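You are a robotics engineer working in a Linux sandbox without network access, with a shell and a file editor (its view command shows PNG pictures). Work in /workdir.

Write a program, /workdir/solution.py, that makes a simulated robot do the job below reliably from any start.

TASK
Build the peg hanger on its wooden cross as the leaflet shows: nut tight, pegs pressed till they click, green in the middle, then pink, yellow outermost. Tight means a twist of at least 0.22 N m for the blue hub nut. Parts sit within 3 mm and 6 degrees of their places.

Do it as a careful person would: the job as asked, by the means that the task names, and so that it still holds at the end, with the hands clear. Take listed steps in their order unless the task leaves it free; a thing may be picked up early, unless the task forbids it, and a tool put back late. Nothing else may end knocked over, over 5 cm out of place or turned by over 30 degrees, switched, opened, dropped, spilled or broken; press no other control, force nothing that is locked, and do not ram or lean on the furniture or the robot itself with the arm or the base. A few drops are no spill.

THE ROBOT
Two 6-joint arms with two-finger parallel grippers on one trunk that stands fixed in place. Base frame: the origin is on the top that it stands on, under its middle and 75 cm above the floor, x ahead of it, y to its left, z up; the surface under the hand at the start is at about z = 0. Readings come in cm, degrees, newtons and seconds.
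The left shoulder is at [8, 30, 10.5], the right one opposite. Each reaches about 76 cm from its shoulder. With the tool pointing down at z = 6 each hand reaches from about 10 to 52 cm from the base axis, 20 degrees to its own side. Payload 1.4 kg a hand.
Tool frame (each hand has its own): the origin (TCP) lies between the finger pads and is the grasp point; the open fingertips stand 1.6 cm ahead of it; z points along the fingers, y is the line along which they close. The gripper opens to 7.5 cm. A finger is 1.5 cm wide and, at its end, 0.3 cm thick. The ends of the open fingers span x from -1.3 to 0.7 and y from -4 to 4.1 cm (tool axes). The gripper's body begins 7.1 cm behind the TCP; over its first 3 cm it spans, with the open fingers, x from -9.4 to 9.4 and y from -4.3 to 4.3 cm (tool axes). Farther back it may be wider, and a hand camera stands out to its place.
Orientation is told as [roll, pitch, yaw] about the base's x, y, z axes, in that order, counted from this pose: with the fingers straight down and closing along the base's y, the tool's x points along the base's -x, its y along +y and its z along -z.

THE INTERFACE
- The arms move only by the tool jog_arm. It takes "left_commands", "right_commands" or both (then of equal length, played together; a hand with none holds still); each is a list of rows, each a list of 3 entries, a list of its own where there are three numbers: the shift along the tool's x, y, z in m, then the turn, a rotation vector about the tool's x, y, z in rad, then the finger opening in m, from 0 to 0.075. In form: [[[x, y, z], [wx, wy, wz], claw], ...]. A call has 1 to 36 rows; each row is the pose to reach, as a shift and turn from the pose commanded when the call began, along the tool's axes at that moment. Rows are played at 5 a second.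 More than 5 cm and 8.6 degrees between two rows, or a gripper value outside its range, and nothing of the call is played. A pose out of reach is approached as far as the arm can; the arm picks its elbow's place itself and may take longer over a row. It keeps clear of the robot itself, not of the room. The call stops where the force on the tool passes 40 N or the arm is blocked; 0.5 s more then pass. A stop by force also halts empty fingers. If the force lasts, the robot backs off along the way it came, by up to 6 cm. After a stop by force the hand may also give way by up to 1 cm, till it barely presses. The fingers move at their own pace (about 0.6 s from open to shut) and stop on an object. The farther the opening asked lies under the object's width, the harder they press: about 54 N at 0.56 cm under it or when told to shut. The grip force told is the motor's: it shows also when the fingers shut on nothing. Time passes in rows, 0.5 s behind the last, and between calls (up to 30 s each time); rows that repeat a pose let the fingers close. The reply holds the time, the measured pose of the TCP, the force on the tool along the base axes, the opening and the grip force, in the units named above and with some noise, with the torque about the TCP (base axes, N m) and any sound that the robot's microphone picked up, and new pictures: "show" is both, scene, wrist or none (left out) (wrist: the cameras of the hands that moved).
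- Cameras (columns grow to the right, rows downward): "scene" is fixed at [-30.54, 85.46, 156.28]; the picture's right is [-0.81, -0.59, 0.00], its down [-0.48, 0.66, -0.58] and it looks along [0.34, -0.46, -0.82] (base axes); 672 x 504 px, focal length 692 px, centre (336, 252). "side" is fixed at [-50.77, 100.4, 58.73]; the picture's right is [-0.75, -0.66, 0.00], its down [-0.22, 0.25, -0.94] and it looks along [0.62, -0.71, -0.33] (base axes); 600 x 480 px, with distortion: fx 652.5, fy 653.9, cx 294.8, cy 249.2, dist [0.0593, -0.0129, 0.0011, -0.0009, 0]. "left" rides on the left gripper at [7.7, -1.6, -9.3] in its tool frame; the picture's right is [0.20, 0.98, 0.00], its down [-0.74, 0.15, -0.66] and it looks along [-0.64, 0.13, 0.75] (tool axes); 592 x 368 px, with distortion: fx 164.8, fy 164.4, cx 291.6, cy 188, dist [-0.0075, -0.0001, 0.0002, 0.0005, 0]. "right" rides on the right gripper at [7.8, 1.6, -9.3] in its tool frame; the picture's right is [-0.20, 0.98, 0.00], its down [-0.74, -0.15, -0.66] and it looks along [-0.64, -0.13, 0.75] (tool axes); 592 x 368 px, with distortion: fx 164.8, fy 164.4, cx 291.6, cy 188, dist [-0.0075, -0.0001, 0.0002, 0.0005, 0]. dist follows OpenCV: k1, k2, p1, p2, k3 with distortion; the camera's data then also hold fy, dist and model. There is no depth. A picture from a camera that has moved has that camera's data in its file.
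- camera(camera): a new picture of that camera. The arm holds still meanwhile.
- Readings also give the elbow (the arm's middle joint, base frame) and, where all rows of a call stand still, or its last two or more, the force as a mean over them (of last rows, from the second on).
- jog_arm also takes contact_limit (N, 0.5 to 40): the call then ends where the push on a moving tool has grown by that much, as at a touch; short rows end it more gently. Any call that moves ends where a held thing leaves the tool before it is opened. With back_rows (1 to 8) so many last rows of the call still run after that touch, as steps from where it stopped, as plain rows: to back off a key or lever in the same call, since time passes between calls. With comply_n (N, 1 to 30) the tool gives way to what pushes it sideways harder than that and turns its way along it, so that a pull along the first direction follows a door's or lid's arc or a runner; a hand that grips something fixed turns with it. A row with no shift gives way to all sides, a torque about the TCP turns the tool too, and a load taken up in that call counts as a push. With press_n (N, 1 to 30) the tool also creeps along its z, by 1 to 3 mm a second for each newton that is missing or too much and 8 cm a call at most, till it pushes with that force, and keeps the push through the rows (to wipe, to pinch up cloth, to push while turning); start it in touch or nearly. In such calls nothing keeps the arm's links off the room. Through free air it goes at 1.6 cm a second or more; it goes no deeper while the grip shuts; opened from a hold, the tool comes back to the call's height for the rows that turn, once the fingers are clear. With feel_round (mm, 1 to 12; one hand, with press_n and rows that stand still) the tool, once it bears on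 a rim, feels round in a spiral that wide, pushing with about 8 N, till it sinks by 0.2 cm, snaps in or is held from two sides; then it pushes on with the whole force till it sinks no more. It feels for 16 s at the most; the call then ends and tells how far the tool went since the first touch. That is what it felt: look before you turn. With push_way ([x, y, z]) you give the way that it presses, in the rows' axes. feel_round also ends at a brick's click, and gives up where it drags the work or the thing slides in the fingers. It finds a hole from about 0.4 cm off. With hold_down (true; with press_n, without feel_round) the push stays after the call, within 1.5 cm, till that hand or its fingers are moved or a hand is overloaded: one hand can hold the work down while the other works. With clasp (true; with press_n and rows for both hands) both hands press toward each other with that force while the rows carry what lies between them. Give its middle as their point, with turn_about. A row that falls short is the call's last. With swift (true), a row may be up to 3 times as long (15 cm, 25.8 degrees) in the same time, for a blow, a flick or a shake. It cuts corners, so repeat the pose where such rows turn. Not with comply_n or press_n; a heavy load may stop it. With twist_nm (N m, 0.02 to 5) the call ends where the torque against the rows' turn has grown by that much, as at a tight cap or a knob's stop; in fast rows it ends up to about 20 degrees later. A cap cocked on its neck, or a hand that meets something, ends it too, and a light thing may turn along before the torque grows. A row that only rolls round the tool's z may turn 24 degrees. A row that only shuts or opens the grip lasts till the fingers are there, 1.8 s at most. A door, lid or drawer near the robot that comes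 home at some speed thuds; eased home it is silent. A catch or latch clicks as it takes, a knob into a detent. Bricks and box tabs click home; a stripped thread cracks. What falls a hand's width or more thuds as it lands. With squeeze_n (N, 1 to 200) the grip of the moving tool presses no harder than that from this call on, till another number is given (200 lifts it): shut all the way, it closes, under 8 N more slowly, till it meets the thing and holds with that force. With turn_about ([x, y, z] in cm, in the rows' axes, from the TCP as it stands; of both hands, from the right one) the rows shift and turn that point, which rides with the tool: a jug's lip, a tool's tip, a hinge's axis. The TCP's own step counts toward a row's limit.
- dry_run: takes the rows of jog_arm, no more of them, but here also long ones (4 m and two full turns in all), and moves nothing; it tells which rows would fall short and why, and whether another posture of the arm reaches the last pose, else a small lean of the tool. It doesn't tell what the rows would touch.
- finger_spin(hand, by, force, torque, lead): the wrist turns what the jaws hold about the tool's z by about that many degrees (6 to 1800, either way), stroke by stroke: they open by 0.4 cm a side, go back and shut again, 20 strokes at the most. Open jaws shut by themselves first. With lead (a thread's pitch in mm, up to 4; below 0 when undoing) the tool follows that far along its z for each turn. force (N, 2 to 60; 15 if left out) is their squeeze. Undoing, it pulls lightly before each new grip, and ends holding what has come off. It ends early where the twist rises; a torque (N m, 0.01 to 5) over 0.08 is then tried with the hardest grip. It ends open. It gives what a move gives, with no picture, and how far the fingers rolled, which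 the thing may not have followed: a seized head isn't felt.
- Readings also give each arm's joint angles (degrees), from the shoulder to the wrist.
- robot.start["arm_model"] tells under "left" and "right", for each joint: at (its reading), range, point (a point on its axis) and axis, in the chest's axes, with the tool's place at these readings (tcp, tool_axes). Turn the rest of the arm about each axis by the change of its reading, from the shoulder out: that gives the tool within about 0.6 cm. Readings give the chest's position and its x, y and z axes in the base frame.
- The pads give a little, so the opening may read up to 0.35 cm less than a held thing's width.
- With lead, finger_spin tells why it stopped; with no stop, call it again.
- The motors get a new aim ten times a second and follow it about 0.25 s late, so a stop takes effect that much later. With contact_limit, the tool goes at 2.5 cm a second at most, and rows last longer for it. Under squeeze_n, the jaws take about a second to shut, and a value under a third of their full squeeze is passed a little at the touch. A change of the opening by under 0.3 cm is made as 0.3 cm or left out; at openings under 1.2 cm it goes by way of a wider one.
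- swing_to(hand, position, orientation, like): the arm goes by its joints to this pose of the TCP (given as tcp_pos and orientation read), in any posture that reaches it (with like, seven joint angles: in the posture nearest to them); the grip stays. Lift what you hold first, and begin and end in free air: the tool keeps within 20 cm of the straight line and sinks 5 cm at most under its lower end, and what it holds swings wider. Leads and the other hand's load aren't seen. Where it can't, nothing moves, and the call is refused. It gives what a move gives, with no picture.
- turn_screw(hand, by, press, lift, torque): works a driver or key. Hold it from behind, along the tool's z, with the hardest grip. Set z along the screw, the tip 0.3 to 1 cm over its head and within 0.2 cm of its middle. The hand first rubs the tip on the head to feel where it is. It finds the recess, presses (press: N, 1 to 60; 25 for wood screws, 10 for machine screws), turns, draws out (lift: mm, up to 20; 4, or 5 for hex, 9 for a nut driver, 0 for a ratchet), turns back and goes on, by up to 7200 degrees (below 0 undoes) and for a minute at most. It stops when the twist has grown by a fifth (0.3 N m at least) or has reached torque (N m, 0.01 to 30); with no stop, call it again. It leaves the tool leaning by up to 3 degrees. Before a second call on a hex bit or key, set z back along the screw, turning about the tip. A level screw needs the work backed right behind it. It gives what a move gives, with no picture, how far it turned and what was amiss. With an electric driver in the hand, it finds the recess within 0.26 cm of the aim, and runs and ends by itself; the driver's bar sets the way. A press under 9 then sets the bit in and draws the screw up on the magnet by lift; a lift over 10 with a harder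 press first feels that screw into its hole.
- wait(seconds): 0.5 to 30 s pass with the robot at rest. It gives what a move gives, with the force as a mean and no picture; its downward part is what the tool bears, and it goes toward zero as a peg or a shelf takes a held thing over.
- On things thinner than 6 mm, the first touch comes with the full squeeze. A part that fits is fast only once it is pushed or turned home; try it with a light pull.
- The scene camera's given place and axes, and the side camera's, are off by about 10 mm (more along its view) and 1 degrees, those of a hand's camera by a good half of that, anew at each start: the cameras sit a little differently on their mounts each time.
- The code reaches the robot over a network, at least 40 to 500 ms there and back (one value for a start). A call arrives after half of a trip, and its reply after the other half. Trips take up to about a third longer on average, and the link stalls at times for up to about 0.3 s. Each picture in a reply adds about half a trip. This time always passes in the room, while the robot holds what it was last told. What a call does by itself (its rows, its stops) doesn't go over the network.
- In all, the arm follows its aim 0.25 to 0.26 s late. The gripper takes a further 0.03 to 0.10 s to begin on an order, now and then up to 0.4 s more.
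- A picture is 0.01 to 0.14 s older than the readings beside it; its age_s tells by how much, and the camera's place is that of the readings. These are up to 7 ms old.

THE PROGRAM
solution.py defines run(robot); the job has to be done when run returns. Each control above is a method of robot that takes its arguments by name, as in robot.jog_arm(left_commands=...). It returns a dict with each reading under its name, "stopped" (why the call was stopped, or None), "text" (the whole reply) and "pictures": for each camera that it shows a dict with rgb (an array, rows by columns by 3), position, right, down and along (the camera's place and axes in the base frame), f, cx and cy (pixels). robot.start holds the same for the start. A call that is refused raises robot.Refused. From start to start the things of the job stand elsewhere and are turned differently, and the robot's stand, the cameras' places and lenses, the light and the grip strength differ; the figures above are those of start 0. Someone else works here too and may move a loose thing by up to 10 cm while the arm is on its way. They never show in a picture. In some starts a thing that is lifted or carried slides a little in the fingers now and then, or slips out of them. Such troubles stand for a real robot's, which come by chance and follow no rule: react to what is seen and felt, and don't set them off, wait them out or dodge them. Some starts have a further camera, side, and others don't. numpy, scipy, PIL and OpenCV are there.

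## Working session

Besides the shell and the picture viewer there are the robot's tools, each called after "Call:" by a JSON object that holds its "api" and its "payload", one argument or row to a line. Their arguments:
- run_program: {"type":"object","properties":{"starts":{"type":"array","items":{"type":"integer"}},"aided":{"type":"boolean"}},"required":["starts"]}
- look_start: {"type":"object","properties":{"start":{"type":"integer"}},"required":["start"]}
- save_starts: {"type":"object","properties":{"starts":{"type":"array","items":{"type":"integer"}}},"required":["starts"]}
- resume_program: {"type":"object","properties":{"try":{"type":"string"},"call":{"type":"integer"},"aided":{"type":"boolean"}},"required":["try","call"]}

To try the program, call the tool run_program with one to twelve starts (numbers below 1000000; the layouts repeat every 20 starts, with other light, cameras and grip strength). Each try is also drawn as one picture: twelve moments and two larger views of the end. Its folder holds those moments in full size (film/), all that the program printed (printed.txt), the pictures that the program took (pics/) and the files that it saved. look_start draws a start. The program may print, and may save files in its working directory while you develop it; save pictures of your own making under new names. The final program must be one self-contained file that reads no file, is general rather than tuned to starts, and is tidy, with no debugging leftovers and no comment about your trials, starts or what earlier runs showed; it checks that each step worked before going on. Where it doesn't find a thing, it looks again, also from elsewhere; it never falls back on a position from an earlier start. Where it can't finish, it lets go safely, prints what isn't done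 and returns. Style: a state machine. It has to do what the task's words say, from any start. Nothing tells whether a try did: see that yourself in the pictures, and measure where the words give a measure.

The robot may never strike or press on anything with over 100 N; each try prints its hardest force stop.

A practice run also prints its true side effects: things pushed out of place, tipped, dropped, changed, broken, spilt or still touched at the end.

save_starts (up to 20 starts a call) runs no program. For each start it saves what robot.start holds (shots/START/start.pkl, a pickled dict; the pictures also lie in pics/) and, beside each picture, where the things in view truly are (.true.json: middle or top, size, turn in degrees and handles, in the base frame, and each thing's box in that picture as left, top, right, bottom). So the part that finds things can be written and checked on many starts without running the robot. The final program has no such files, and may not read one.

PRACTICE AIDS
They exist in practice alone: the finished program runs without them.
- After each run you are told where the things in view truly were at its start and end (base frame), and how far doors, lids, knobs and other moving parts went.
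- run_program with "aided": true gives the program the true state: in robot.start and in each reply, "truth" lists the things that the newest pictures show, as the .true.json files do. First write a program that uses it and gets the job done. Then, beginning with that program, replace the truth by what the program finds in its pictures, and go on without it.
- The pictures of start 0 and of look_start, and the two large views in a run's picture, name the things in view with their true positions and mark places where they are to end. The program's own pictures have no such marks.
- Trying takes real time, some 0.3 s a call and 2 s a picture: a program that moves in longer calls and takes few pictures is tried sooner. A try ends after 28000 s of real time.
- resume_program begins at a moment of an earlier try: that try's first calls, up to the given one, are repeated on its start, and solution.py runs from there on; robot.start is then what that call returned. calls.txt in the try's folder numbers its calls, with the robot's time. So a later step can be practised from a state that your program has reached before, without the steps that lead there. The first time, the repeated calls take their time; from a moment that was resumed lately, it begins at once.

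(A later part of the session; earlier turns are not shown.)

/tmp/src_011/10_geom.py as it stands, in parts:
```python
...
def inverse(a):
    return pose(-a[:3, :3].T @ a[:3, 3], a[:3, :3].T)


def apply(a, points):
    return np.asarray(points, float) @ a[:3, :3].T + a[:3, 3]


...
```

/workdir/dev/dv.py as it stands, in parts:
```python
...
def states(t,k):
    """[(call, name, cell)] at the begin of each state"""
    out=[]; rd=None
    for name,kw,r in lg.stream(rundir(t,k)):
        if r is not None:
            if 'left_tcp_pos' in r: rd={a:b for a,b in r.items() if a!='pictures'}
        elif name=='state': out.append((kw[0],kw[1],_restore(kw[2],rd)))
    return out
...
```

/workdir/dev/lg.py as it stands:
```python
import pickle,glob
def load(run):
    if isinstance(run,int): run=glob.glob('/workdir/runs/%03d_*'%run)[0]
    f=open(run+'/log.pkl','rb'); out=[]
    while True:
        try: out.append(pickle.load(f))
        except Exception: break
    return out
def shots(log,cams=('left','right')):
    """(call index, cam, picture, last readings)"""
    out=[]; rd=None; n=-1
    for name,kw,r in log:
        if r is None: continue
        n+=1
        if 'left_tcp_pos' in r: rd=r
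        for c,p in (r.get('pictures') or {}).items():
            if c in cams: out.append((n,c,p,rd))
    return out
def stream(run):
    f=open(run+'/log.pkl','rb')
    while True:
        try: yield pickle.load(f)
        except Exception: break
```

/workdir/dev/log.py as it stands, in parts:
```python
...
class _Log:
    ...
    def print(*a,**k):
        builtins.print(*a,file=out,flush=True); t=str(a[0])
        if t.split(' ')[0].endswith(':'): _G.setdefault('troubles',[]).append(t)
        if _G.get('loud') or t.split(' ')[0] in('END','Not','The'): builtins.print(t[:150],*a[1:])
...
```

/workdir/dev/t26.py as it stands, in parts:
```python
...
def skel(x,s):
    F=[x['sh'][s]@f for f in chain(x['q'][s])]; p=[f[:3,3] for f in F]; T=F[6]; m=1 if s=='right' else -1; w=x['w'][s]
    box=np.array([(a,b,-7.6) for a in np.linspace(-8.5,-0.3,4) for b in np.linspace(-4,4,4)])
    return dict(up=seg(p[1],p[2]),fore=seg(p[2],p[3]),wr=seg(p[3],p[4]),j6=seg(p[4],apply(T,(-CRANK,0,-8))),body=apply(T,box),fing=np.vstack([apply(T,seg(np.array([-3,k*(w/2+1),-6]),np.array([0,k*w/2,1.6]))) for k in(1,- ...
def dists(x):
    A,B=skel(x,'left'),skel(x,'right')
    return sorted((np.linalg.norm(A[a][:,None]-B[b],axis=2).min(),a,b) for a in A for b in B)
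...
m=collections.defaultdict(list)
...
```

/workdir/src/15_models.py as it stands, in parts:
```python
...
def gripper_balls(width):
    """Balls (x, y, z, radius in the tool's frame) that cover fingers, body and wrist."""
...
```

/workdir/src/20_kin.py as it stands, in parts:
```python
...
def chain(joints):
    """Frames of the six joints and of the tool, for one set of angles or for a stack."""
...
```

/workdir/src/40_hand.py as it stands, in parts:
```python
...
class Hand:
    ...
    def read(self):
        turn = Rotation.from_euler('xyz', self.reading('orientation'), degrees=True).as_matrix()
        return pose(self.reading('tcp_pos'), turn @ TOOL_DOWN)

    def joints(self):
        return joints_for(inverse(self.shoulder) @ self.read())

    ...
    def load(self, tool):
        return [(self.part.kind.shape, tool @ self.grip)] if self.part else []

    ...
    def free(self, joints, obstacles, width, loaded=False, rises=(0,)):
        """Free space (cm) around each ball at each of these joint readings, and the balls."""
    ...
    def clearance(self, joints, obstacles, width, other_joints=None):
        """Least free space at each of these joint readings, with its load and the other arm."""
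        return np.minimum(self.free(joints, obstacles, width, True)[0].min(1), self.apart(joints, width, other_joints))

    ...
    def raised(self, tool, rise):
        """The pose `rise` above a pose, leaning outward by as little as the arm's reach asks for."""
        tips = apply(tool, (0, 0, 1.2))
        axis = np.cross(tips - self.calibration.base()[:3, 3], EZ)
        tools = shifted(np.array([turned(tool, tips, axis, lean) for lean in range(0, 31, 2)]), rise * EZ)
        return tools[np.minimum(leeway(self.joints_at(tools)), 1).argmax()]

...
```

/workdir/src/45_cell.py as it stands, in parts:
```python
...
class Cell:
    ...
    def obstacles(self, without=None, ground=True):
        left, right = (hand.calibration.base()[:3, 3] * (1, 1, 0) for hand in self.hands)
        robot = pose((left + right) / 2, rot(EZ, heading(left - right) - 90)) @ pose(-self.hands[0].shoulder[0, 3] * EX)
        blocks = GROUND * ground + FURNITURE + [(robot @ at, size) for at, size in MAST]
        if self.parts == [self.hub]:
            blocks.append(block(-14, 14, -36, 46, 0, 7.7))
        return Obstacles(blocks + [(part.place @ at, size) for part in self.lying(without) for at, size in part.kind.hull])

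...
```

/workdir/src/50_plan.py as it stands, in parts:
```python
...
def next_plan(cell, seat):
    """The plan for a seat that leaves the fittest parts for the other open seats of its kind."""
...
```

```bash
cd /workdir && cat dev/t25.py dev/t26.py dev/t27.py; cat dev/log.py; cat dev/q.py; cat dev/build.py; ls /tmp/oor*
```

```text
"""all short-falls of a try with both arms' joints"""
exec(open('/workdir/dev/dv.py').read())
import re,collections
out=[]; texts=collections.Counter()
for d in sorted(glob.glob('/workdir/runs/0%s_start*'%sys.argv[1])):
    n=-1; prev=None
    for name,kw,r in lg.stream(d):
        if r is None: continue
        n+=1
        if n==0: sh={s:pose(r['chest position'],np.array(r['chest axes']).T)@pose((*r['arm_model'][s]['point'][0][:2],0)) for s in('left','right')}
        q={s:joints_for(inverse(sh[s])@tool_read(r,s)) for s in sh}
        t=[l for l in r['text'].split('\n') if 'out of reach' in l]
        mv=[s for s in sh if s+'_commands' in kw and np.abs(np.array([x[0]+x[1] for x in kw[s+'_commands']])).max()>0]
        out.append(dict(run=d.split('/')[-1],n=n,q=q,sh=sh,w={s:r[s+'_width'] for s in sh},text=t[0] if t else None,mv=mv,rows=kw.get(mv[0]+'_commands') if mv else None,prev=prev)); prev=q
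        if t: texts[re.sub(r'[-0-9.]+','#',t[0])[:330]]+=1
pickle.dump(out,open('/tmp/oor%s.pkl'%sys.argv[1],'wb'))
for t,c in texts.most_common(12): print(c,t)
exec(open('/workdir/dev/dv.py').read())
import re
D=[x for t in('12','11','10') for x in pickle.load(open('/tmp/oor%s.pkl'%t,'rb'))]
def seg(a,b,n=12): return a+np.outer(np.linspace(0,1,n),b-a)
def skel(x,s):
    F=[x['sh'][s]@f for f in chain(x['q'][s])]; p=[f[:3,3] for f in F]; T=F[6]; m=1 if s=='right' else -1; w=x['w'][s]
    box=np.array([(a,b,-7.6) for a in np.linspace(-8.5,-0.3,4) for b in np.linspace(-4,4,4)])
    return dict(up=seg(p[1],p[2]),fore=seg(p[2],p[3]),wr=seg(p[3],p[4]),j6=seg(p[4],apply(T,(-CRANK,0,-8))),body=apply(T,box),fing=np.vstack([apply(T,seg(np.array([-3,k*(w/2+1),-6]),np.array([0,k*w/2,1.6]))) for k in(1,-1)]),cam=apply(T,seg(np.array([7.8,1.6*m,-9.3]),np.array([10,2*m,-12.]),3)))
def dists(x):
    A,B=skel(x,'left'),skel(x,'right')
    return sorted((np.linalg.norm(A[a][:,None]-B[b],axis=2).min(),a,b) for a in A for b in B)
last=None
for x in D:
    if np.isnan(x['q']['left']).any() or np.isnan(x['q']['right']).any(): continue
    x['d']=dists(x)
    if x['text'] and 'other arm' in x['text']:
        key=(x['run'],x['d'][0][1:])
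        if key!=last: print(x['run'],x['n'],x['mv'],len(x['rows'] or ()),re.findall(r'row (\d+):.*short by (\S+)',x['text']),[(round(float(d),1),a,b) for d,a,b in x['d'][:4]])
        last=key
ok=[x for x in D if 'd' in x and not x['text'] and x['mv']]
import collections
m=collections.defaultdict(list)
for x in ok: m[x['d'][0][1:]].append(round(float(x['d'][0][0]),1))
for k,v in m.items():
    if min(v)<14: print(k,len(v),sorted(v)[:8])
exec(open('/workdir/dev/t26.py').read().split('last=None')[0])
want=[('012_start21',320),('012_start24',21),('012_start26',444),('012_start31',337),('012_start34',321),('012_start35',119),('012_start36',57),('011_start13',414)]
ims=[]
for x in D:
    if (x['run'],x['n']) in want:
        print(x['run'],x['n'],x['q']['left'].round(0),x['q']['right'].round(0),x['w'],x['text'][-110:])
        im=np.full((330,700,3),255,np.uint8)
        for s,c in(('left',(0,0,220)),('right',(220,0,0))):
            for k,P in skel(x,s).items():
                for p in P:
                    cc=(0,160,0) if k=='cam' else c
                    cv2.circle(im,(int(175-p[1]*4.5),int(300-p[0]*4.5)),2,cc,-1); cv2.circle(im,(int(525-p[1]*4.5),int(300-p[2]*4.5)),2,cc,-1)
        cv2.putText(im,'%s %d %s'%(x['run'],x['n'],x['mv']),(5,15),0,0.5,(0,0,0)); ims.append(im)
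sheet(ims,2)


# ===== development only =====
import pickle as _pk, time as _time, os as _os
np.set_printoptions(precision=2,suppress=True,linewidth=170)
_K={k.name:k for k in [HUB_KIND,ARM_KIND,NUT_KIND,*PEG_KINDS.values()]}
_G={'log':None,'builder':None}
def _dump(cell):
    ix=lambda p:None if p is None or p not in cell.parts else cell.parts.index(p)
    return dict(parts=[(p.kind.name,p.place) for p in cell.parts],seats=[(ix(s.part),s.failures) for s in cell.seats],
      hands=[{**{k:v for k,v in vars(h).items() if k not in('cell','shot','side_views','overviews')},'part':ix(h.part),'calibration':None if h.calibration is None else dict(vars(h.calibration))} for h in cell.hands])
def _restore(st,readings):
    cell=Cell.__new__(Cell); cell.readings=readings; cell.clicks=0
    cell.parts=[Part(_K[n],p) for n,p in st['parts']]; cell.hub=cell.parts[0]; cell.seats=leaflet(Seat(HUB_KIND,None,pose(),cell.hub)); cell.hands=[]
    for s,(i,f) in zip(cell.seats,st['seats']): s.part=None if i is None else cell.parts[i]; s.failures=f
    for d in st['hands']:
        h=Hand.__new__(Hand); h.shunned=[]; vars(h).update(d); h.cell=cell; h.shot=None; cell.hands.append(h)
        h.part=None if d['part'] is None else cell.parts[d['part']]
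        if d['calibration'] is not None:
            h.calibration=Calibration.__new__(Calibration); vars(h.calibration).update(d['calibration'])
    return cell
class _Log:
    def __init__(s,robot):
        s._r=robot; s.start=robot.start; s.Refused=robot.Refused; s.n=0; s.fresh=robot.start.get('truth') or []; s.t=0
        s._f=open('log.pkl','wb'); _pk.dump(('start',{},robot.start),s._f)
        s.hub=None; s.find()
    def find(s):
        for x in s.fresh:
            if s.hub is None and x['name'] in('blue hanger hub','peg hanger board'): s.hub=np.array([*x['centre'][:2],0])
    def note(s,kind,data):
        _pk.dump((kind,data,None),s._f); s._f.flush()
    def __getattr__(s,name):
        f=getattr(s._r,name)
        def call(**kw):
            r=f(**kw); s.n+=1; s.t=r.get('time',s.t)
            if r.get('truth'): s.fresh=r['truth']; s.find()
            _pk.dump((name,kw,r),s._f); s._f.flush()
            if r.get('heard') or r.get('stopped') or 'out of reach' in r['text']: print('    !',s.n,r.get('heard'),r.get('stopped'),'OUT OF REACH' if 'out of reach' in r['text'] else '')
            return r
        return call
def tw(a):
    x=to_twist(a); return '%s %s'%(x[:3].round(2),np.degrees(x[3:]).round(1))
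def truth_of(kind,place):
    L=_G['log']; c=apply(place,{'white arm':(4.75,0,1),'blue nut':(0,0,1.5),'hub':(0,0,5.9)}.get(kind.name,(0,0,3.1)))
    est='%s y%.1f t%.1f'%(c,heading(place[:,0]),angle(place[:3,2],EZ))
    T=[x for x in L.fresh if 'size' in x and all(w in x['name'] for w in kind.name.split()) and (kind is not HUB_KIND or 'nut' not in x['name'])]
    if not T or L.hub is None: return est
    x=min(T,key=lambda x:np.linalg.norm(x['centre']-L.hub-c))
    return est+' | off %s y%s t%s'%(c-(x['centre']-L.hub),x['yaw'],x['tilt'])
def _wrap(cls,name,after,before=None):
    f=getattr(cls,name)
    def g(*a,**k):
        if before: before(*a,**k)
        r=f(*a,**k); after(r,*a,**k); return r
    setattr(cls,name,g)
def _hooks():
    def state(name):
        def before(b):
            L=_G['log']; L.note('state',(L.n,name,_dump(b.cell))); p=b.plan
            print('%s n=%d t=%.0f cpu=%.0f'%(name.upper(),L.n,L.t,_time.process_time()),'' if name not in('fetch','set_down','align') else '%s %s cost %.1f %s grasp %s lean %.0f/%.0f open %.1f end %s'%(p.hand.side,p.part.kind.name,p.cost,'seat' if p.seat else 'DETOUR',p.grasp[:3,3],angle((p.part.place@p.grasp)[:3,2],-EZ),angle((p.end@p.grasp)[:3,2],-EZ),p.opening,p.end[:3,3]),flush=True)
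        def after(r,b):
            if name in('survey','finish'):
                for p in b.cell.parts:
                    s=[s for s in b.cell.seats if s.part is p]
                    if name=='survey' and not s and b.surveyed[0]>0 and 'peg' in p.kind.name and p.place[1,3]<-17 and p.place[2,2]>.99: continue
                    print('     ',p.kind.name,truth_of(p.kind,p.place),'seat '+tw(inverse(s[0].place())@nearest_alike(p.kind,p.place,s[0].place())) if s else '')
        _wrap(Builder,name,after,before)
    for s in State: state(s.name.lower())
    def look(p,h,lost=False):
        L=_G['log']; L.note('look',(L.n,h.side,p.pose,p.balance,p.located,_dump(h.cell)))
        if not p.located or gap(h.bias,pose())[0]>0.25: print('    look',L.n,h.side,'located',p.located,tw(h.bias))
    _wrap(Hand,'look',look)
    def measure(f,cell,part,pics,*a):
        if not f.good or _G.get('verbose') and len(pics)<3: print('    measure',_G['log'].n,part.kind.name,'sup %.2f/%d'%(f.support,f.count),truth_of(part.kind,f.place))
    _wrap(Cell,'measure',measure)
    _wrap(Builder,'sight',lambda r,b:print('    sight',_G['log'].n,tw(r),truth_of(b.plan.part.kind,b.plan.hand.held()),'F',b.plan.hand.reading('contact_force')))
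    def gauge(r,cell,h,pics):
        if not r: print('    gauge failed',_G['log'].n)
        if max(np.divide(gap(h.grip,_G['grip']),(0.25,2.5)))>1: print('    grip changed',tw(h.grip@inverse(_G['grip'])))
    _wrap(Cell,'gauge',gauge,lambda cell,h,pics:_G.update(grip=h.grip))
    _wrap(Hand,'fingers',lambda r,h,o,s=200:o==0 and print('    shut',_G['log'].n,h.reading('width'),h.reading('gripper_force')))
    def jog(r,h,tws,show=(),**k):
        import inspect
        names=[f.function for f in inspect.stack(0)[:6]]
        if 'push' in names: print('    push',_G['log'].n,'F',h.reading('contact_force'))
        if 'turn' in names or 'twist_nm' in k: print('    turn',_G['log'].n,'yaw %.1f'%heading(h.tool()[:3,1]),'M',h.reading('torque'),'F',h.reading('contact_force'),[(x['centre'][2],x['yaw']) for x in _G['log'].fresh if 'hub' in x['name']])
    _wrap(Hand,'jog',jog)
def run(robot):
    import builtins,sys
    global print
    out=open('trace.txt','w')
    def print(*a,**k):
        builtins.print(*a,file=out,flush=True); t=str(a[0])
        if t.split(' ')[0].endswith(':'): _G.setdefault('troubles',[]).append(t)
        if _G.get('loud') or t.split(' ')[0] in('END','Not','The'): builtins.print(t[:150],*a[1:])
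    _G['log']=_Log(robot); _hooks(); globals()['MAX_SETBACKS']=8
    b=_G['builder']=Builder(_G['log'])
    if 'experiment' in globals(): experiment(b)
    else: b.run()
    import resource; print('END t=%.0f calls=%d cpu=%.0f rss=%d setbacks=%.1f'%(_G['log'].t,_G['log'].n,_time.process_time(),resource.getrusage(0).ru_maxrss/1024,b.setbacks),{t:_G['troubles'].count(t) for t in _G.get('troubles',[])})
"""q.py TRY STARTS...: one line per part"""
import sys,re,glob
t=int(sys.argv[1])
for k in sys.argv[2:] or sorted(d.split('start')[1] for d in glob.glob('/workdir/runs/%03d_start*'%t)):
    print('==',k); cur=None; out=[]
    for l in open('/workdir/runs/%03d_start%s/trace.txt'%(t,k)):
        l=l.rstrip(); w=l.split()
        if not w: continue
        if w[0]=='FETCH': out.append('%s %s %s %s c%s lean %s:'%(w[1],w[4][0],w[5],'D' if 'DETOUR' in l else '',w[8],re.search(r'lean (\S+)',l)[1]))
        elif w[0].endswith(':') or w[0] in('Not','END'): out.append('  !! '+l[:130])
        elif w[0] in('SURVEY','TIGHTEN','SET_DOWN'): out[-1:]=[(out[-1] if out else '')+' '+w[0][:4]]
        elif not out: pass
        elif w[0]=='sight':
            m=re.search(r'off \[(.*?)\]',l); e=[float(x) for x in m[1].split()] if m else [0,0,0]; out[-1]+=' %.2f'%(e[0]**2+e[1]**2)**.5+('(z%+.1f)'%e[2] if abs(e[2])>.17 else '')
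        elif w[0]=='PRESS': out[-1]+=' P'
        elif w[0]=='CARRY': out[-1]+=' C'
        elif w[0]=='push': out[-1]+='.'
        elif w[0]=='grip': out[-1]+=' g'
        elif w[0]=='gauge': out[-1]+=' GAUGE'
        elif w[0]=='!': out[-1]+=' '+('snap' if 'snap' in l else 'OOR' if 'OUT OF' in l else 'tq' if 'torque grew' in l else '<'+l[6:110]+'>')
        elif w[0]=='look' and 'False' in l: out[-1]+=' ?'+w[2][0]
    print('\n'.join(o[:330] for o in out))
"""build.py [final | EXP...]: src (+ log + experiment) -> solution.py"""
import sys,glob
s='\n\n\n'.join(open(f).read().rstrip() for f in sorted(glob.glob('/workdir/src/*.py')))+'\n'
if sys.argv[1:]!=['final']:
    s+=open('/workdir/dev/log.py').read()+''.join(open(a).read() for a in sys.argv[1:])
open('/workdir/solution.py','w').write(s); compile(s,'solution.py','exec'); print(len(s.split('\n')),'lines')
/tmp/oor10.pkl
/tmp/oor11.pkl
/tmp/oor12.pkl
```

```bash
cd /workdir && export OMP_NUM_THREADS=1 && cat > dev/t28.py <<'EOF'
exec(open('/workdir/dev/t26.py').read().split('last=None')[0])
last=None
for x in D:
    if np.isnan(x['q']['left']).any() or np.isnan(x['q']['right']).any(): continue
    if x['text'] and 'other arm' in x['text']:
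        T={s:x['sh'][s]@chain(x['q'][s])[6] for s in('left','right')}
        d=dists(x); key=(x['run'],d[0][1:],round(d[0][0]/1.5))
        if key==last: continue
        last=key
        A,B=skel(x,'left'),skel(x,'right')
        # nearest points of the other arm, in each tool's frame
        out=[]
        for s,O in(('left',B),('right',A)):
            best=min(((np.linalg.norm(apply(inverse(T[s]),P)-(-3,0,-6),axis=1).min(),k) for k,P in O.items()))
            P=apply(inverse(T[s]),O[best[1]]); p=P[np.linalg.norm(P-(-3,0,-6),axis=1).argmin()]
            out.append('%s w%.1f sees %s %s'%(s[0],x['w'][s],best[1],p.round(0)))
        print(x['run'][1:3],x['run'][9:],x['n'],''.join(m[0] for m in x['mv']),'d%.1f'%d[0][0],d[0][1:],' | '.join(out),re.findall(r'short by (\S+)',x['text']))
EOF
python dev/t28.py | head -80; python - <<'EOF'
import pickle
D=pickle.load(open('/tmp/oor12.pkl','rb'))
print([x['text'] for x in D if x['text'] and 'other arm' in x['text']][:3])
EOF
```

```text
12 21 320 r d14.0 ('fore', 'body') l w0.0 sees fing [  3. -19.  -7.] | r w1.2 sees up [ -7. -18. -10.] ['1.1']
12 24 21 r d10.7 ('body', 'body') l w1.1 sees body [-13. -10. -15.] | r w0.0 sees body [-5. 11.  1.] ['1.7']
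12 24 114 r d5.1 ('body', 'fing') l w2.1 sees fing [ 2.  9. -7.] | r w7.5 sees body [2. 8. 1.] ['1.1']
12 26 442 r d10.9 ('body', 'body') l w0.0 sees fing [ -5. -15.  -6.] | r w1.2 sees body [ -4. -12.   1.] ['3.1']
12 26 444 r d10.9 ('body', 'fing') l w0.0 sees fing [ -5. -15.  -6.] | r w1.2 sees body [ -4. -12.   1.] ['0.7']
12 26 448 r d10.9 ('body', 'body') l w0.0 sees fing [ -5. -15.  -6.] | r w1.2 sees body [ -4. -12.   1.] ['0.5']
12 31 337 r d7.3 ('body', 'body') l w0.0 sees body [ -3. -11.  -8.] | r w1.2 sees body [-1. 11. -7.] ['0.7']
12 31 432 l d9.4 ('body', 'body') l w0.0 sees body [ -0. -13. -10.] | r w1.2 sees body [-1. 13. -6.] ['2.4']
12 31 451 r d7.8 ('body', 'body') l w0.0 sees body [ -5. -11. -10.] | r w1.2 sees body [ 0. 12. -6.] ['0.5']
12 34 321 l d7.9 ('body', 'cam') l w0.0 sees cam [-11. -10. -12.] | r w1.2 sees body [13.  0. -3.] ['0.6']
12 35 119 l d11.8 ('body', 'wr') l w0.0 sees wr [ -5. -16.  -6.] | r w1.0 sees fing [  0. -16. -11.] ['1.1']
12 36 57 l d7.6 ('body', 'body') l w1.1 sees body [-15.  -1. -11.] | r w0.0 sees body [-1. 11. -4.] ['0.8']
12 36 406 r d6.6 ('body', 'body') l w0.0 sees body [ -4. -10.  -9.] | r w1.2 sees body [-1. 10. -6.] ['0.3']
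12 36 424 r d7.2 ('body', 'body') l w0.0 sees body [ -5. -10. -10.] | r w1.2 sees body [-1. 11. -5.] ['0.4']
12 36 449 r d6.5 ('body', 'body') l w0.0 sees body [ -4. -10.  -8.] | r w1.2 sees body [-1. 10. -7.] ['0.3']
12 36 464 r d7.0 ('body', 'body') l w0.0 sees body [ -4. -10. -10.] | r w1.2 sees body [-1. 10. -5.] ['0.5']
12 36 480 r d6.6 ('body', 'body') l w0.0 sees body [ -4. -11.  -8.] | r w1.2 sees body [-2. 11. -7.] ['0.4']
12 36 487 r d7.0 ('body', 'body') l w0.0 sees body [ -5. -10. -10.] | r w1.2 sees body [-1. 10. -5.] ['0.5']
12 36 500 r d6.7 ('body', 'body') l w0.0 sees body [ -4. -10. -10.] | r w1.2 sees body [-1. 10. -6.] ['0.7']
12 36 540 r d6.8 ('body', 'body') l w0.0 sees body [ -4. -10. -10.] | r w1.2 sees body [-1. 10. -6.] ['0.5']
12 36 542 r d6.7 ('body', 'body') l w0.0 sees body [ -4. -10. -10.] | r w1.2 sees body [-1. 10. -6.] ['0.3']
12 36 550 r d7.1 ('body', 'body') l w0.0 sees body [ -4. -10. -10.] | r w1.2 sees body [-1. 10. -5.] ['0.6']
12 36 579 r d6.6 ('body', 'body') l w0.0 sees body [ -4. -10.  -8.] | r w1.2 sees body [-1. 11. -7.] ['0.6']
12 36 586 r d6.9 ('body', 'body') l w0.0 sees body [ -5. -10. -10.] | r w1.2 sees body [-1. 10. -5.] ['0.8']
11 0 96 r d5.6 ('body', 'fing') l w2.2 sees fing [-4. -9. -6.] | r w7.5 sees body [-9.  4. -1.] ['1.3']
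11 0 97 r d1.6 ('body', 'fing') l w2.2 sees fing [-5. -5. -4.] | r w7.5 sees body [-0.  5. -2.] ['0.4']
11 0 213 r d4.6 ('body', 'fing') l w4.7 sees body [ -4.  -5. -12.] | r w7.5 sees body [-8.  3. -3.] ['0.8']
11 13 96 r d2.7 ('body', 'fing') l w2.2 sees fing [-4. -7. -6.] | r w7.5 sees body [-6. -4. -3.] ['0.7']
11 13 414 r d2.6 ('body', 'body') l w2.3 sees body [-7. -5. -6.] | r w7.5 sees body [-10.   3.  -9.] ['0.8']
11 6 111 r d2.9 ('body', 'fing') l w2.2 sees fing [-1. -7. -6.] | r w7.5 sees body [-6.  5. -2.] ['0.6']
11 6 569 l d9.0 ('body', 'body') l w0.0 sees body [-5. -9.  0.] | r w1.2 sees body [-15.  -3. -14.] ['1.9']
11 9 268 r d5.0 ('body', 'body') l w4.8 sees body [ -9.  -6. -12.] | r w7.5 sees body [-7.  6. -3.] ['1.2']
11 9 275 r d4.9 ('body', 'fing') l w3.6 sees body [ -6.  -6. -13.] | r w7.5 sees body [-8. -7. -3.] ['1.3']
['right hand out of reach, approached as far as the arm can: row 17 (row 17: the arm would meet the other arm; short by 1.1 cm and 1.0 degrees)', 'right hand out of reach, approached as far as the arm can: row 26 (row 26: the arm would meet the other arm; short by 1.7 cm and 3.0 degrees)', 'right hand out of reach, approached as far as the arm can: row 7 (row 7: the arm would meet the other arm; short by 1.1 cm and 3.0 degrees)']
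```

```bash
cd /workdir && export OMP_NUM_THREADS=1 && cat > dev/t29.py <<'EOF'
exec(open('/workdir/dev/t26.py').read().split('last=None')[0])
def balls(x,s,extra):
    F=[x['sh'][s]@f for f in chain(x['q'][s])]; at=[f[:3,3] for f in F]; m=1 if s=='right' else -1; w=x['w'][s]
    g=gripper_balls(round(w,1)); g=g[(g[:,3]>1)|(np.arange(len(g))%6==0)]
    al=np.array([-.64,-.13*m,.75]); c=np.array([7.8,1.6*m,-9.3]); back=c-3.2*al
    b=np.vstack([g,[(*(c-1.2*al),1.7),(*back,1.7)],[(*(back*(k,k,1)),1.3) for k in(.25,.6)]]+([extra(w)] if extra else []))
    return np.vstack([apply(F[6],b[:,:3]),[at[k]+(at[k+1]-at[k])*t for k in(1,2,3) for t in(.1,.4,.7,1)]]),np.r_[b[:,3],[4.8]*12]
def apart(x,extra):
    (a,r),(b,s)=balls(x,'left',extra),balls(x,'right',extra)
    return (np.linalg.norm(a[:,None]-b,axis=2)-r[:,None]-s).min()-2.5
D=[x for x in D if not(np.isnan(x['q']['left']).any() or np.isnan(x['q']['right']).any())]
ev=[];last=None
for x in D:
    if x['text'] and 'other arm' in x['text']:
        d=dists(x); key=(x['run'],d[0][1:],round(d[0][0]/1.5))
        if key!=last: ev.append(x)
        last=key
ev=ev[:15]+ev[-9:]
ok=[x for x in D if not x['text'] and x['mv'] and x['run'].startswith('012')][::5]
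def show(name,extra):
    e=np.array([apart(x,extra) for x in ev]); o=np.array([apart(x,extra) for x in ok])
    print(name,e.round(1),'ok<0: %.3f'%(o<0).mean())
show('none',None)
for xs,y,z,r in [((-5.5,-2),7.5,-7,2),((-4,),7.5,-7,3),((-4,),8,-7,2.5),((-6.5,-4,-1.5),8.5,-7,1.5),((-4,),6.5,-6,4),((-6,-1),8,-7,2)]:
    show(str((xs,y,z,r)),lambda w:[(a,k*(y-w/2),z,r) for a in xs for k in(1,-1)])
EOF
python dev/t29.py
```

```text
none [ 5.5  4.1  0.8  4.5  4.5  4.5  2.2  4.3  2.7  2.5  3.2  2.6  1.4  1.9  1.4 -1.6 -3.3 -2.6 -2.3 -3.3 -3.4  1.6 -1.4 -1.6] ok<0: 0.003
((-5.5, -2), 7.5, -7, 2) [ 2.2  1.1 -0.8  0.7  0.7  0.7 -5.  -2.3 -3.7  2.4 -1.  -1.  -4.8 -3.4 -5.5 -3.4 -3.4 -3.  -2.5 -4.4 -4.5 -2.3 -1.4 -1.6] ok<0: 0.272
((-4,), 7.5, -7, 3) [ 1.5  0.4 -0.1 -0.9 -0.9 -0.9 -4.4 -3.9 -2.9  2.5 -1.8 -1.5 -4.1 -3.2 -4.4 -3.9 -3.7 -3.9 -4.1 -4.6 -3.9 -2.9 -1.5 -2. ] ok<0: 0.331
((-4,), 8, -7, 2.5) [ 1.5  0.9  0.3 -0.1 -0.1 -0.1 -3.6 -3.7 -2.1  2.5 -1.8 -1.5 -3.2 -2.3 -3.6 -3.7 -3.3 -3.2 -3.1 -3.9 -3.4 -2.8 -1.4 -1.6] ok<0: 0.306
((-6.5, -4, -1.5), 8.5, -7, 1.5) [ 1.6  0.4 -1.2  0.4  0.4  0.4 -3.8 -3.  -3.5  2.1 -1.5 -1.5 -2.8 -2.  -3.2 -3.2 -3.3 -3.5 -2.3 -3.4 -3.4 -2.8 -2.2 -1.6] ok<0: 0.371
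((-4,), 6.5, -6, 4) [ 1.6 -0.5 -0.4 -2.2 -2.2 -2.3 -5.4 -4.1 -4.1  2.4 -1.9 -2.1 -5.7 -4.7 -5.9 -4.2 -5.4 -5.1 -5.6 -6.2 -4.8 -2.7 -2.5 -3.5] ok<0: 0.391
((-6, -1), 8, -7, 2) [ 1.6  0.3 -1.9  0.4  0.4  0.4 -5.  -3.1 -4.6  2.  -1.5 -1.7 -4.4 -3.5 -4.9 -3.7 -3.4 -3.4 -2.4 -4.2 -4.  -2.8 -2.  -2.1] ok<0: 0.375
```

```bash
cd /workdir && export OMP_NUM_THREADS=1 && cat > dev/t30.py <<'EOF'
exec(open('/workdir/dev/t29.py').read().split("show('none'")[0])
ev=[x for x in ev if min(x['w'].values())<1.5]
ok=[x for x in D if not x['text'] and x['mv'] and min(x['w'].values())<1.5 and dists(x)[0][0]<16][::3]
print(len(ev),len(ok))
def prep(X):
    T={s:np.array([x['sh'][s]@chain(x['q'][s])[6] for x in X]) for s in('left','right')}
    W={s:np.array([x['w'][s] for x in X]) for s in T}
    B={}
    for s in T:
        bs=[balls(x,s,None) for x in X]; B[s]=(np.array([np.vstack([b[0][b[1]>1.25][-30:]]+[apply(t,[(0,0,0),(-1.5,0,-3)])]) for b,t in zip(bs,T[s])]),np.array([np.r_[b[1][b[1]>1.25][-30:],1,2] for b in bs]))
    base=np.array([apart(x,None)+2.5 for x in X])
    return T,W,B,base
def gapf(P,p):
    T,W,B,base=P; p=p.reshape(-1,4); E={}
    for s in T:
        f=(1-W[s]/7.5)[:,None,None]; loc=p[None,:,:3]*np.concatenate([f*0+1,f,f*0+1],2)
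        E[s]=(np.einsum('nij,nkj->nki',T[s][:,:3,:3],loc)+T[s][:,None,:3,3],np.tile(p[:,3],(len(loc),1)))
    d=lambda a,b:(np.linalg.norm(a[0][:,:,None]-b[0][:,None],axis=3)-a[1][:,:,None]-b[1][:,None]).min((1,2))
    return np.min([base,d(E['left'],E['right']),d(E['left'],B['right']),d(E['right'],B['left'])],0)
PE,PO=prep(ev),prep(ok)
def loss(p): return (np.minimum(np.abs(gapf(PE,p)-1),4)**2).sum()+(np.maximum(0.7-gapf(PO,p),0)**2).sum()*0.3
rng=np.random.default_rng(0); res=[]
for k in range(14):
    p=np.array([[rng.uniform(-8,4),s*rng.uniform(4,10),rng.uniform(-12,0),rng.uniform(1,4)] for s in(1,-1)]).ravel()
    r=optimize.minimize(loss,p,method='Powell',bounds=[(-12,10),(-14,14),(-18,3),(0.5,6)]*2,options=dict(maxfev=900)); res.append((r.fun,r.x))
for f,p in sorted(res,key=lambda a:a[0])[:5]: print(round(f,1),p.reshape(-1,4).round(1).tolist(),gapf(PE,p).round(1),(gapf(PO,p)<0).mean().round(2))
print([(x['run'][1:3],x['run'][9:],x['n']) for x in ev])
EOF
timeout 550 python dev/t30.py
```

```text
15 1435
39.2 [[-6.0, 5.4, -12.6, 2.4], [-5.3, -3.9, -17.8, 5.5]] [4.7 2.6 2.4 2.3 2.3 1.3 1.9 1.8 1.5 2.5 1.4 0.6 0.4 0.7 1.1] 0.01
43.0 [[-5.9, 4.2, -10.8, 3.5], [-5.1, -4.6, -15.6, 4.5]] [4.8 2.7 2.6 2.6 2.6 1.4 2.1 1.9 1.7 3.  2.2 0.6 0.5 0.9 1.1] 0.01
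46.4 [[5.9, 9.4, -8.0, 1.0], [-8.2, -6.5, -12.7, 2.3]] [6.1 3.5 3.1 3.  3.  1.1 2.7 1.  0.4 2.3 1.8 1.  1.1 0.8 0.6] 0.01
49.9 [[-8.1, -6.1, -13.4, 2.6], [4.1, 4.7, -7.6, 4.4]] [6.3 3.4 3.2 3.1 3.1 1.  3.6 1.2 0.4 2.6 1.  0.5 0.9 0.4 0.7] 0.01
53.4 [[8.7, -9.0, -13.3, 0.8], [-4.3, -4.0, -5.7, 4.2]] [1.1 6.6 2.9 2.9 2.9 0.7 1.3 1.2 0.5 2.9 5.1 0.9 1.4 1.  1.8] 0.01
[('12', '21', 320), ('12', '24', 21), ('12', '26', 442), ('12', '26', 444), ('12', '26', 448), ('12', '31', 337), ('12', '31', 432), ('12', '31', 451), ('12', '34', 321), ('12', '35', 119), ('12', '36', 57), ('12', '36', 406), ('12', '36', 424), ('12', '36', 449), ('11', '6', 569)]
```

```bash
cd /workdir && export OMP_NUM_THREADS=1 && for s in 24 35 38; do echo == $s; grep -n -B4 -A2 "no clear way" runs/012_start$s/trace.txt | cut -c1-190 | head -24; done; cat dev/t24.py; cat dev/dv.py
```

```text
== 24
132-CHOOSE n=192 t=599 cpu=182 
133-FETCH n=192 t=599 cpu=185 right white arm cost 18.3 DETOUR grasp [ 6.2  -1.44  0.55] lean 3/3 open 3.3 end [ 10.64 -15.48   1.58]
134-    shut 197 1.0 54.9
135-SET_DOWN n=199 t=628 cpu=188 right white arm cost 18.3 DETOUR grasp [ 6.2  -1.44  0.55] lean 3/3 open 3.3 end [ 10.64 -15.48   1.58]
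136:SET_DOWN: the right hand finds no clear way
137-RECOVER n=200 t=635 cpu=194 
138-SET_DOWN n=201 t=640 cpu=195 right white arm cost 16.5 DETOUR grasp [ 6.26 -1.37  0.55] lean 4/4 open 3.2 end [ 10.64 -12.48   1.61]
--
378-      yellow peg [ -7.52 -25.03   4.5 ] y-90.3 t0.3 | off [-0.02 -0.03  0.  ] y-90.0 t0 
379-      yellow peg [ -0.5  -31.05   4.51] y-89.1 t0.3 | off [ 0.   -0.05  0.01] y-90.0 t0 
380-      yellow peg [ -0.51 -18.98   4.47] y-91.0 t0.3 | off [-0.01  0.02 -0.03] y-90.0 t0 
381-      yellow peg [  6.5  -18.99   4.53] y88.9 t0.9 | off [0.   0.01 0.03] y-90.0 t0 
382:END t=1764 calls=557 cpu=444 rss=273 setbacks=8.1 {'SET_DOWN: the right hand finds no clear way': 1}
== 35
105-CHOOSE n=143 t=496 cpu=137 
106-FETCH n=143 t=496 cpu=140 right white arm cost 17.9 DETOUR grasp [6.45 1.15 0.55] lean 1/1 open 3.3 end [-10.48  11.64   1.58]
107-    shut 147 1.01 52.0
108-SET_DOWN n=149 t=510 cpu=141 right white arm cost 17.9 DETOUR grasp [6.45 1.15 0.55] lean 1/1 open 3.3 end [-10.48  11.64   1.58]
109:SET_DOWN: the right hand finds no clear way
110-RECOVER n=150 t=514 cpu=147 
111-SET_DOWN n=150 t=514 cpu=147 right white arm cost 15.6 DETOUR grasp [6.42 1.23 0.55] lean 1/1 open 3.2 end [-8.69 -4.97  1.61]
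--
234-      yellow peg [ -0.52 -19.     4.51] y-91.8 t0.6 | off [-0.02  0.    0.01] y-90.0 t0 
235-      yellow peg [ -7.52 -25.02   4.53] y-90.2 t0.1 | off [-0.02 -0.02  0.03] y-90.0 t0 
236-      yellow peg [ -0.53 -31.02   4.5 ] y-90.4 t0.3 | off [-0.03 -0.02  0.  ] y-90.0 t0 
237-      yellow peg [  2.93 -20.02   1.98] y-70.7 t90.2 | off [-0.07 -0.12 -0.02] y-72.0 t90 
238:END t=1258 calls=357 cpu=322 rss=272 setbacks=8.1 {'FETCH: the fingers did not shut squarely on the white arm': 1, 'CHOOSE: no white arm lies where a hand can take it': 1, 'SET_DOWN: the
== 38
65-CHOOSE n=70 t=216 cpu=89 
66-FETCH n=70 t=216 cpu=93 left white arm cost 19.5 DETOUR grasp [7.09 1.15 0.55] lean 8/8 open 3.3 end [-11.03   7.39   2.62]
67-    shut 76 0.99 57.9
68-SET_DOWN n=78 t=231 cpu=94 left white arm cost 19.5 DETOUR grasp [7.09 1.15 0.55] lean 3/8 open 3.3 end [-11.03   7.39   2.62]
69:SET_DOWN: the left hand finds no clear way
70-RECOVER n=79 t=237 cpu=100 
71-SET_DOWN n=79 t=237 cpu=101 left white arm cost 18.1 DETOUR grasp [7.26 1.   0.55] lean 4/4 open 3.2 end [-11.01  10.35   2.56]
--
112-      yellow peg [ -7.55 -24.87   4.33] y-90.5 t1.0 | off [-0.05  0.13 -0.17] y-90.0 t0 
113-      yellow peg [ -0.57 -18.96   4.49] y-92.5 t0.5 | off [-0.07  0.04 -0.01] y-90.0 t0 
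114-      yellow peg [ -0.52 -31.03   4.53] y-91.2 t0.3 | off [-0.02 -0.03  0.03] y-90.0 t0 
115-      yellow peg [  6.41 -18.98   4.51] y91.2 t0.6 | off [-0.09  0.02  0.01] y-90.0 t0 
116:END t=541 calls=150 cpu=246 rss=273 setbacks=13.1 {'FETCH: the fingers did not shut squarely on the white arm': 1, 'SET_DOWN: the left hand finds no clear way': 1, 'CHOOSE: no white arm 
"""t24.py LAYOUTS: plan a whole build with ideal moves"""
exec(open('/workdir/dev/dv.py').read())
import time,copy
def setq(h,q):
    T=h.shoulder@chain(q)[-1]; rd=h.cell.readings
    rd[h.side+'_tcp_pos']=T[:3,3]; rd[h.side+'_orientation']=Rotation.from_matrix(T[:3,:3]@TOOL_DOWN).as_euler('xyz',degrees=True); rd[h.side+'_width']=h.opening if not h.part else 1.3
def fake_play(h,path,show=(),**o):
    if np.isnan(path).any(): raise NoWay('nan')
    setq(h,path[-1]); EV.append(h.side[0].upper() if np.abs(path[-1]-h.home).max()<1 else h.side[0])
Hand.play=fake_play
base=[s for s in states(11,0) if s[1]=='choose'][0][2]
for k in map(int,sys.argv[1:]):
    cell=_restore(_dump(base),dict(base.readings)); t0=time.time()
    cell.parts=[cell.hub]+[Part(kind,P) for kind,P,t in true_parts(k)]; cell.hub.place=pose()
    for p in cell.parts[1:]:
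        if p.kind in(ARM_KIND,NUT_KIND): p.place=settled(p.kind,shifted(p.place,0.5*EZ),cell.bodies(p))
    for h in cell.hands:
        h.calibration.origin=pose((-HUBS[k][0],-HUBS[k][1],0))@h.shoulder; h.calibration.state=np.zeros(24); h.bias=np.eye(4); setq(h,h.home)
    b=Builder.__new__(Builder); b.cell=cell; out=[]
    for seat in cell.seats:
        for _ in range(4):
            EV=[]
            try:
                b.plan=plan=next_plan(cell,seat); hand,part=plan.hand,plan.part
                take,hand.opening=part.place@plan.grasp,plan.opening
                if hand.apart(hand.joints_at(take[None]), hand.opening)[0] < 1: cell.other(hand).rest()
                hand.travel(hand.raised(take,headroom(part,take)+2))
                hand.part,hand.grip=part,inverse(plan.grasp); hand.opening=SHUT; setq(hand,hand.joints_at(hand.raised(take,3.5)))
                b.bring(); o=cell.other(hand); d=plan.end[:3,3]-(o.tool()@o.mount)[:3,3]
                part.place=plan.end if plan.end[2,2]>.99 else settled(part.kind,plan.end@pose(turn=plan.end[:3,:3].T@rot(EZ,heading(plan.end[:,0]))),cell.bodies()); hand.part=None; hand.opening=plan.width+1.1
                put=plan.end@plan.grasp; setq(hand,hand.joints_at(hand.raised(put,max(headroom(part,put)+1.5,3))))
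                out.append('%s%s%.1f/%s/%d'%(part.kind.name[0],'' if plan.seat else 'D',plan.cost,''.join(EV),np.linalg.norm(d)))
                if plan.seat: seat.part=part; break
            except Trouble as e:
                out.append('!!'+str(e)); 
                for h in cell.hands: h.part=None; setq(h,h.home)
        if seat.part is None: print([(p.place.round(2)) for p in cell.loose(seat.kind)]); pickle.dump((_dump(cell),cell.readings),open('/tmp/st.pkl','wb')); break
    print(k,HUBS[k],' '.join(out),'%.0fs'%(time.time()-t0),flush=True)
import glob,sys,pickle,json
sys.path.insert(0,'/workdir/dev'); sys.path.insert(0,'/workdir')
for _f in sorted(glob.glob('/workdir/src/*.py')):
    exec(compile(open(_f).read(),_f,'exec'))
import lg
np.set_printoptions(precision=2,suppress=True,linewidth=170)
def draw(pic,bodies,which=None,k=2,reach=0,gain=1.3,box=None):
    im=cv2.resize((pic.rgb[...,::-1]*gain).clip(0,255).astype(np.uint8),None,fx=k,fy=k,interpolation=cv2.INTER_CUBIC)
    for i in (range(len(bodies)) if which is None else which):
        ids,px,n,a,b=pic.outline(bodies,i,2)
        for p in px: cv2.circle(im,tuple(int(round(((v+.5)*k-.5)*8)) for v in p),5,(0,0,255),-1,cv2.LINE_AA,3)
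        if reach:
            ids,px,n,w=pic.match(bodies,i,reach)
            for p in px[w>0]: cv2.circle(im,tuple(int(round(((v+.5)*k-.5)*8)) for v in p),6,(0,255,0),-1,cv2.LINE_AA,3)
    if box: im=im[int(box[1]*k):int(box[3]*k),int(box[0]*k):int(box[2]*k)]
    return np.ascontiguousarray(im[::-1,::-1]) if pic.size[1]==368 else im
def sheet(ims,cols,path='/workdir/v/a.png'):
    h=max(i.shape[0] for i in ims); w=max(i.shape[1] for i in ims)
    ims=[cv2.copyMakeBorder(i,0,h-i.shape[0],0,w-i.shape[1],0) for i in ims]
    while len(ims)%cols: ims.append(ims[0]*0)
    cv2.imwrite(path,np.vstack([np.hstack(ims[i:i+cols]) for i in range(0,len(ims),cols)]))
def tool_read(rd,side):
    return pose(rd[side+'_tcp_pos'],Rotation.from_euler('xyz',rd[side+'_orientation'],degrees=True).as_matrix()@TOOL_DOWN)
exec(open('/workdir/dev/log.py').read())
HUBS={0:(35,4),1:(30,9),2:(30,4),3:(35,9),4:(30,-1),5:(35,9),6:(30,-6),7:(35,-1),8:(35,4),9:(30,14),10:(35,4),11:(35,4),12:(35,14),13:(35,14),14:(30,4),15:(30,-6),16:(35,4),17:(35,4),18:(30,-1),19:(35,4)}
def rundir(t,k): return glob.glob('/workdir/runs/%03d_start%d'%(t,k))[0]
def looks(t,k,lo=0,hi=1e9):
    """[(call, cell, hand, picture)] of a logged run"""
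    out=[]; raw={}; rd=None; truth=None
    for name,kw,r in lg.stream(rundir(t,k)):
        if r is not None:
            if 'left_tcp_pos' in r: rd=r
            raw.update(r.get('pictures') or {}); truth=r.get('truth') or truth
        elif name=='look' and lo<=kw[0]<=hi:
            n,side,P,bal,located,st=kw; cell=_restore(st,{a:b for a,b in rd.items() if a!='pictures'}); cell.truth=truth
            h=cell.hands[side=='right']; p=Picture(raw[side],bal); p.pose=P; p.located=located; p.hands=h.bodies()+cell.other(h).bodies(); p.raw=raw[side]
            out.append((n,cell,h,p))
    return out
def states(t,k):
    """[(call, name, cell)] at the begin of each state"""
    out=[]; rd=None
    for name,kw,r in lg.stream(rundir(t,k)):
        if r is not None:
            if 'left_tcp_pos' in r: rd={a:b for a,b in r.items() if a!='pictures'}
        elif name=='state': out.append((kw[0],kw[1],_restore(kw[2],rd)))
    return out
def allbodies(cell): return cell.bodies()+[b for h in cell.hands for b in h.bodies()+h.load(h.tool())]
def true_parts(k):
    """true start poses (tilt axis unknown) as (kind, place, tilt)"""
    seen={}
    for f in glob.glob(f'/workdir/shots/{k%20}/pics/000_*.true.json'):
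        for x in json.load(open(f))['things']:
            if 'size' in x: seen[(x['name'],tuple(np.round(x['centre'])))]=x
    out=[]
    for x in seen.values():
        c=np.array(x['centre'])-(*HUBS[k%20],0); n=x['name']
        if 'arm' in n: out.append((ARM_KIND,pose(c,rot(EZ,x['yaw'])@rot(EX,90*(x['tilt']>60)))@pose((-4.75,0,-1)),x['tilt']))
        elif 'nut' in n: out.append((NUT_KIND,pose(c-(0,0,1.5)),x['tilt']))
    for (x,y),c in zip(itertools.product((-7.5,-.5,6.5),(-31,-25,-19)),(PINK,YELLOW)*3+(PINK,GREEN,YELLOW)): out.append((PEG_KINDS[c],pose((x,y,1.4),rot(EZ,-90)),0))
    return out
def crop(pic,bodies,which,points,k=5,reach=3,pad=12,gain=1.2):
    px=pic.pixels(points); lo=np.maximum(px.min(0)-pad,0); hi=np.minimum(px.max(0)+pad,pic.size)
    if (hi-lo).min()<10: return np.zeros((10,10,3),np.uint8)
    return draw(pic,bodies,which,k,reach,gain,(*lo,*hi))
```

```bash
cd /workdir && export OMP_NUM_THREADS=1 && cat > dev/t31.py <<'EOF'
exec(open('/workdir/dev/dv.py').read())
for k,n0,n1 in((24,192,200),(35,143,150),(38,70,79)):
    S=states(12,k); c0=[s[2] for s in S if s[0]==n0 and s[1]=='choose'][0]; c1=[s[2] for s in S if s[0]==n1 and s[1]=='recover'][0]
    plan=next_plan(c0,next(s for s in c0.seats if s.part is None)); h=c1.hands[plan.hand.side=='right']
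    put=plan.end@inverse(h.grip); tgt=h.raised(put,plan.part.kind.entry+3); h.bias=np.eye(4)
    goal=h.calibration.joints(tgt); start=h.joints(); ob=c1.obstacles()
    print(k,plan.end[:3,3],'start',start.round(0),'goal',goal.round(0),'ends',h.clearance(np.array([start,goal]),ob,1.0))
    for first,last in((0,0),(7,7),(14,14),(22,22),(32,32),(45,45)):
        stops=[start,start-first*np.eye(6)[1],goal-last*np.eye(6)[1],goal]
        path=np.vstack([np.linspace(a,b,2+int(np.abs((b-a)*(1,1,1,.6,.6,.3)).max()/1.5))[1:] for a,b in zip(stops,stops[1:])])
        f,c,r=h.free(path,ob,1.0,True); i,j=np.unravel_index(f.argmin(),f.shape)
        print('  ',first,len(path),i,j,f.shape[1],'%.1f'%f.min(),c[i,j].round(1),'r',r[j].round(1),'apart %.1f'%h.apart(path,1.0).min(),path[:,1].min().round(0))
EOF
python dev/t31.py
```

```text
24 [ 10.64 -15.48   1.58] start [ 60.   0. 118.  58.  -4. -88.] goal [24. 18. 97. 60.  2. 86.] ends [0.14 2.75]
   0 37 14 83 104 -0.9 [-0.3 -6.7  5.7] r 0.9 apart 27.4 0.0
   7 45 18 83 104 -0.9 [-0.2 -6.5  9.3] r 0.9 apart 27.5 -7.0
   14 55 4 91 104 -0.0 [ -1.3 -10.9   8. ] r 0.9 apart 27.5 -14.0
   22 65 4 91 104 -0.1 [ -1.3 -10.9   8.1] r 0.9 apart 27.5 -22.0
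   32 79 4 91 104 -0.0 [ -1.3 -10.9   8.1] r 0.9 apart 27.5 -32.0
   45 97 4 91 104 -0.0 [ -1.3 -10.9   8.1] r 0.9 apart 27.5 -45.0
35 [-10.48  11.64   1.58] start [ 44.  -6. 125.  62.   0. -78.] goal [ 65.  24.  88.  69.  -0. -87.] ends [2.91 0.98]
   0 27 8 83 104 -0.9 [-8.6 -0.4  6. ] r 0.9 apart 16.2 -6.0
   7 35 17 88 104 -0.2 [-4.3 -1.   9.6] r 0.9 apart 16.2 -13.0
   14 45 40 91 104 0.9 [-2.4  6.4  8.8] r 0.9 apart 16.2 -20.0
   22 55 50 91 104 0.9 [-2.4  6.4  9. ] r 0.9 apart 16.2 -28.0
   32 69 64 91 104 0.9 [-2.4  6.4  8.9] r 0.9 apart 16.2 -38.0
   45 87 82 91 104 0.9 [-2.4  6.4  8.9] r 0.9 apart 16.2 -51.0
38 [-11.03   7.39   2.62] start [-25.  15. 103.  62.   3.  24.] goal [-56.  -5. 124.  52.   0.  93.] ends [3.28 0.85]
   0 23 10 83 104 -0.9 [-0.1  9.   6.9] r 0.9 apart 27.4 -5.0
   7 31 15 86 104 -0.9 [-0.1 11.9  9.8] r 0.9 apart 27.4 -12.0
   14 41 34 91 104 0.6 [-2.  11.   9.3] r 0.9 apart 27.4 -19.0
   22 51 44 91 104 0.6 [-2.  11.   9.5] r 0.9 apart 27.4 -27.0
   32 65 58 91 104 0.6 [-2.  11.   9.4] r 0.9 apart 27.4 -37.0
   45 83 76 91 104 0.6 [-2.  11.   9.4] r 0.9 apart 27.4 -50.0
```

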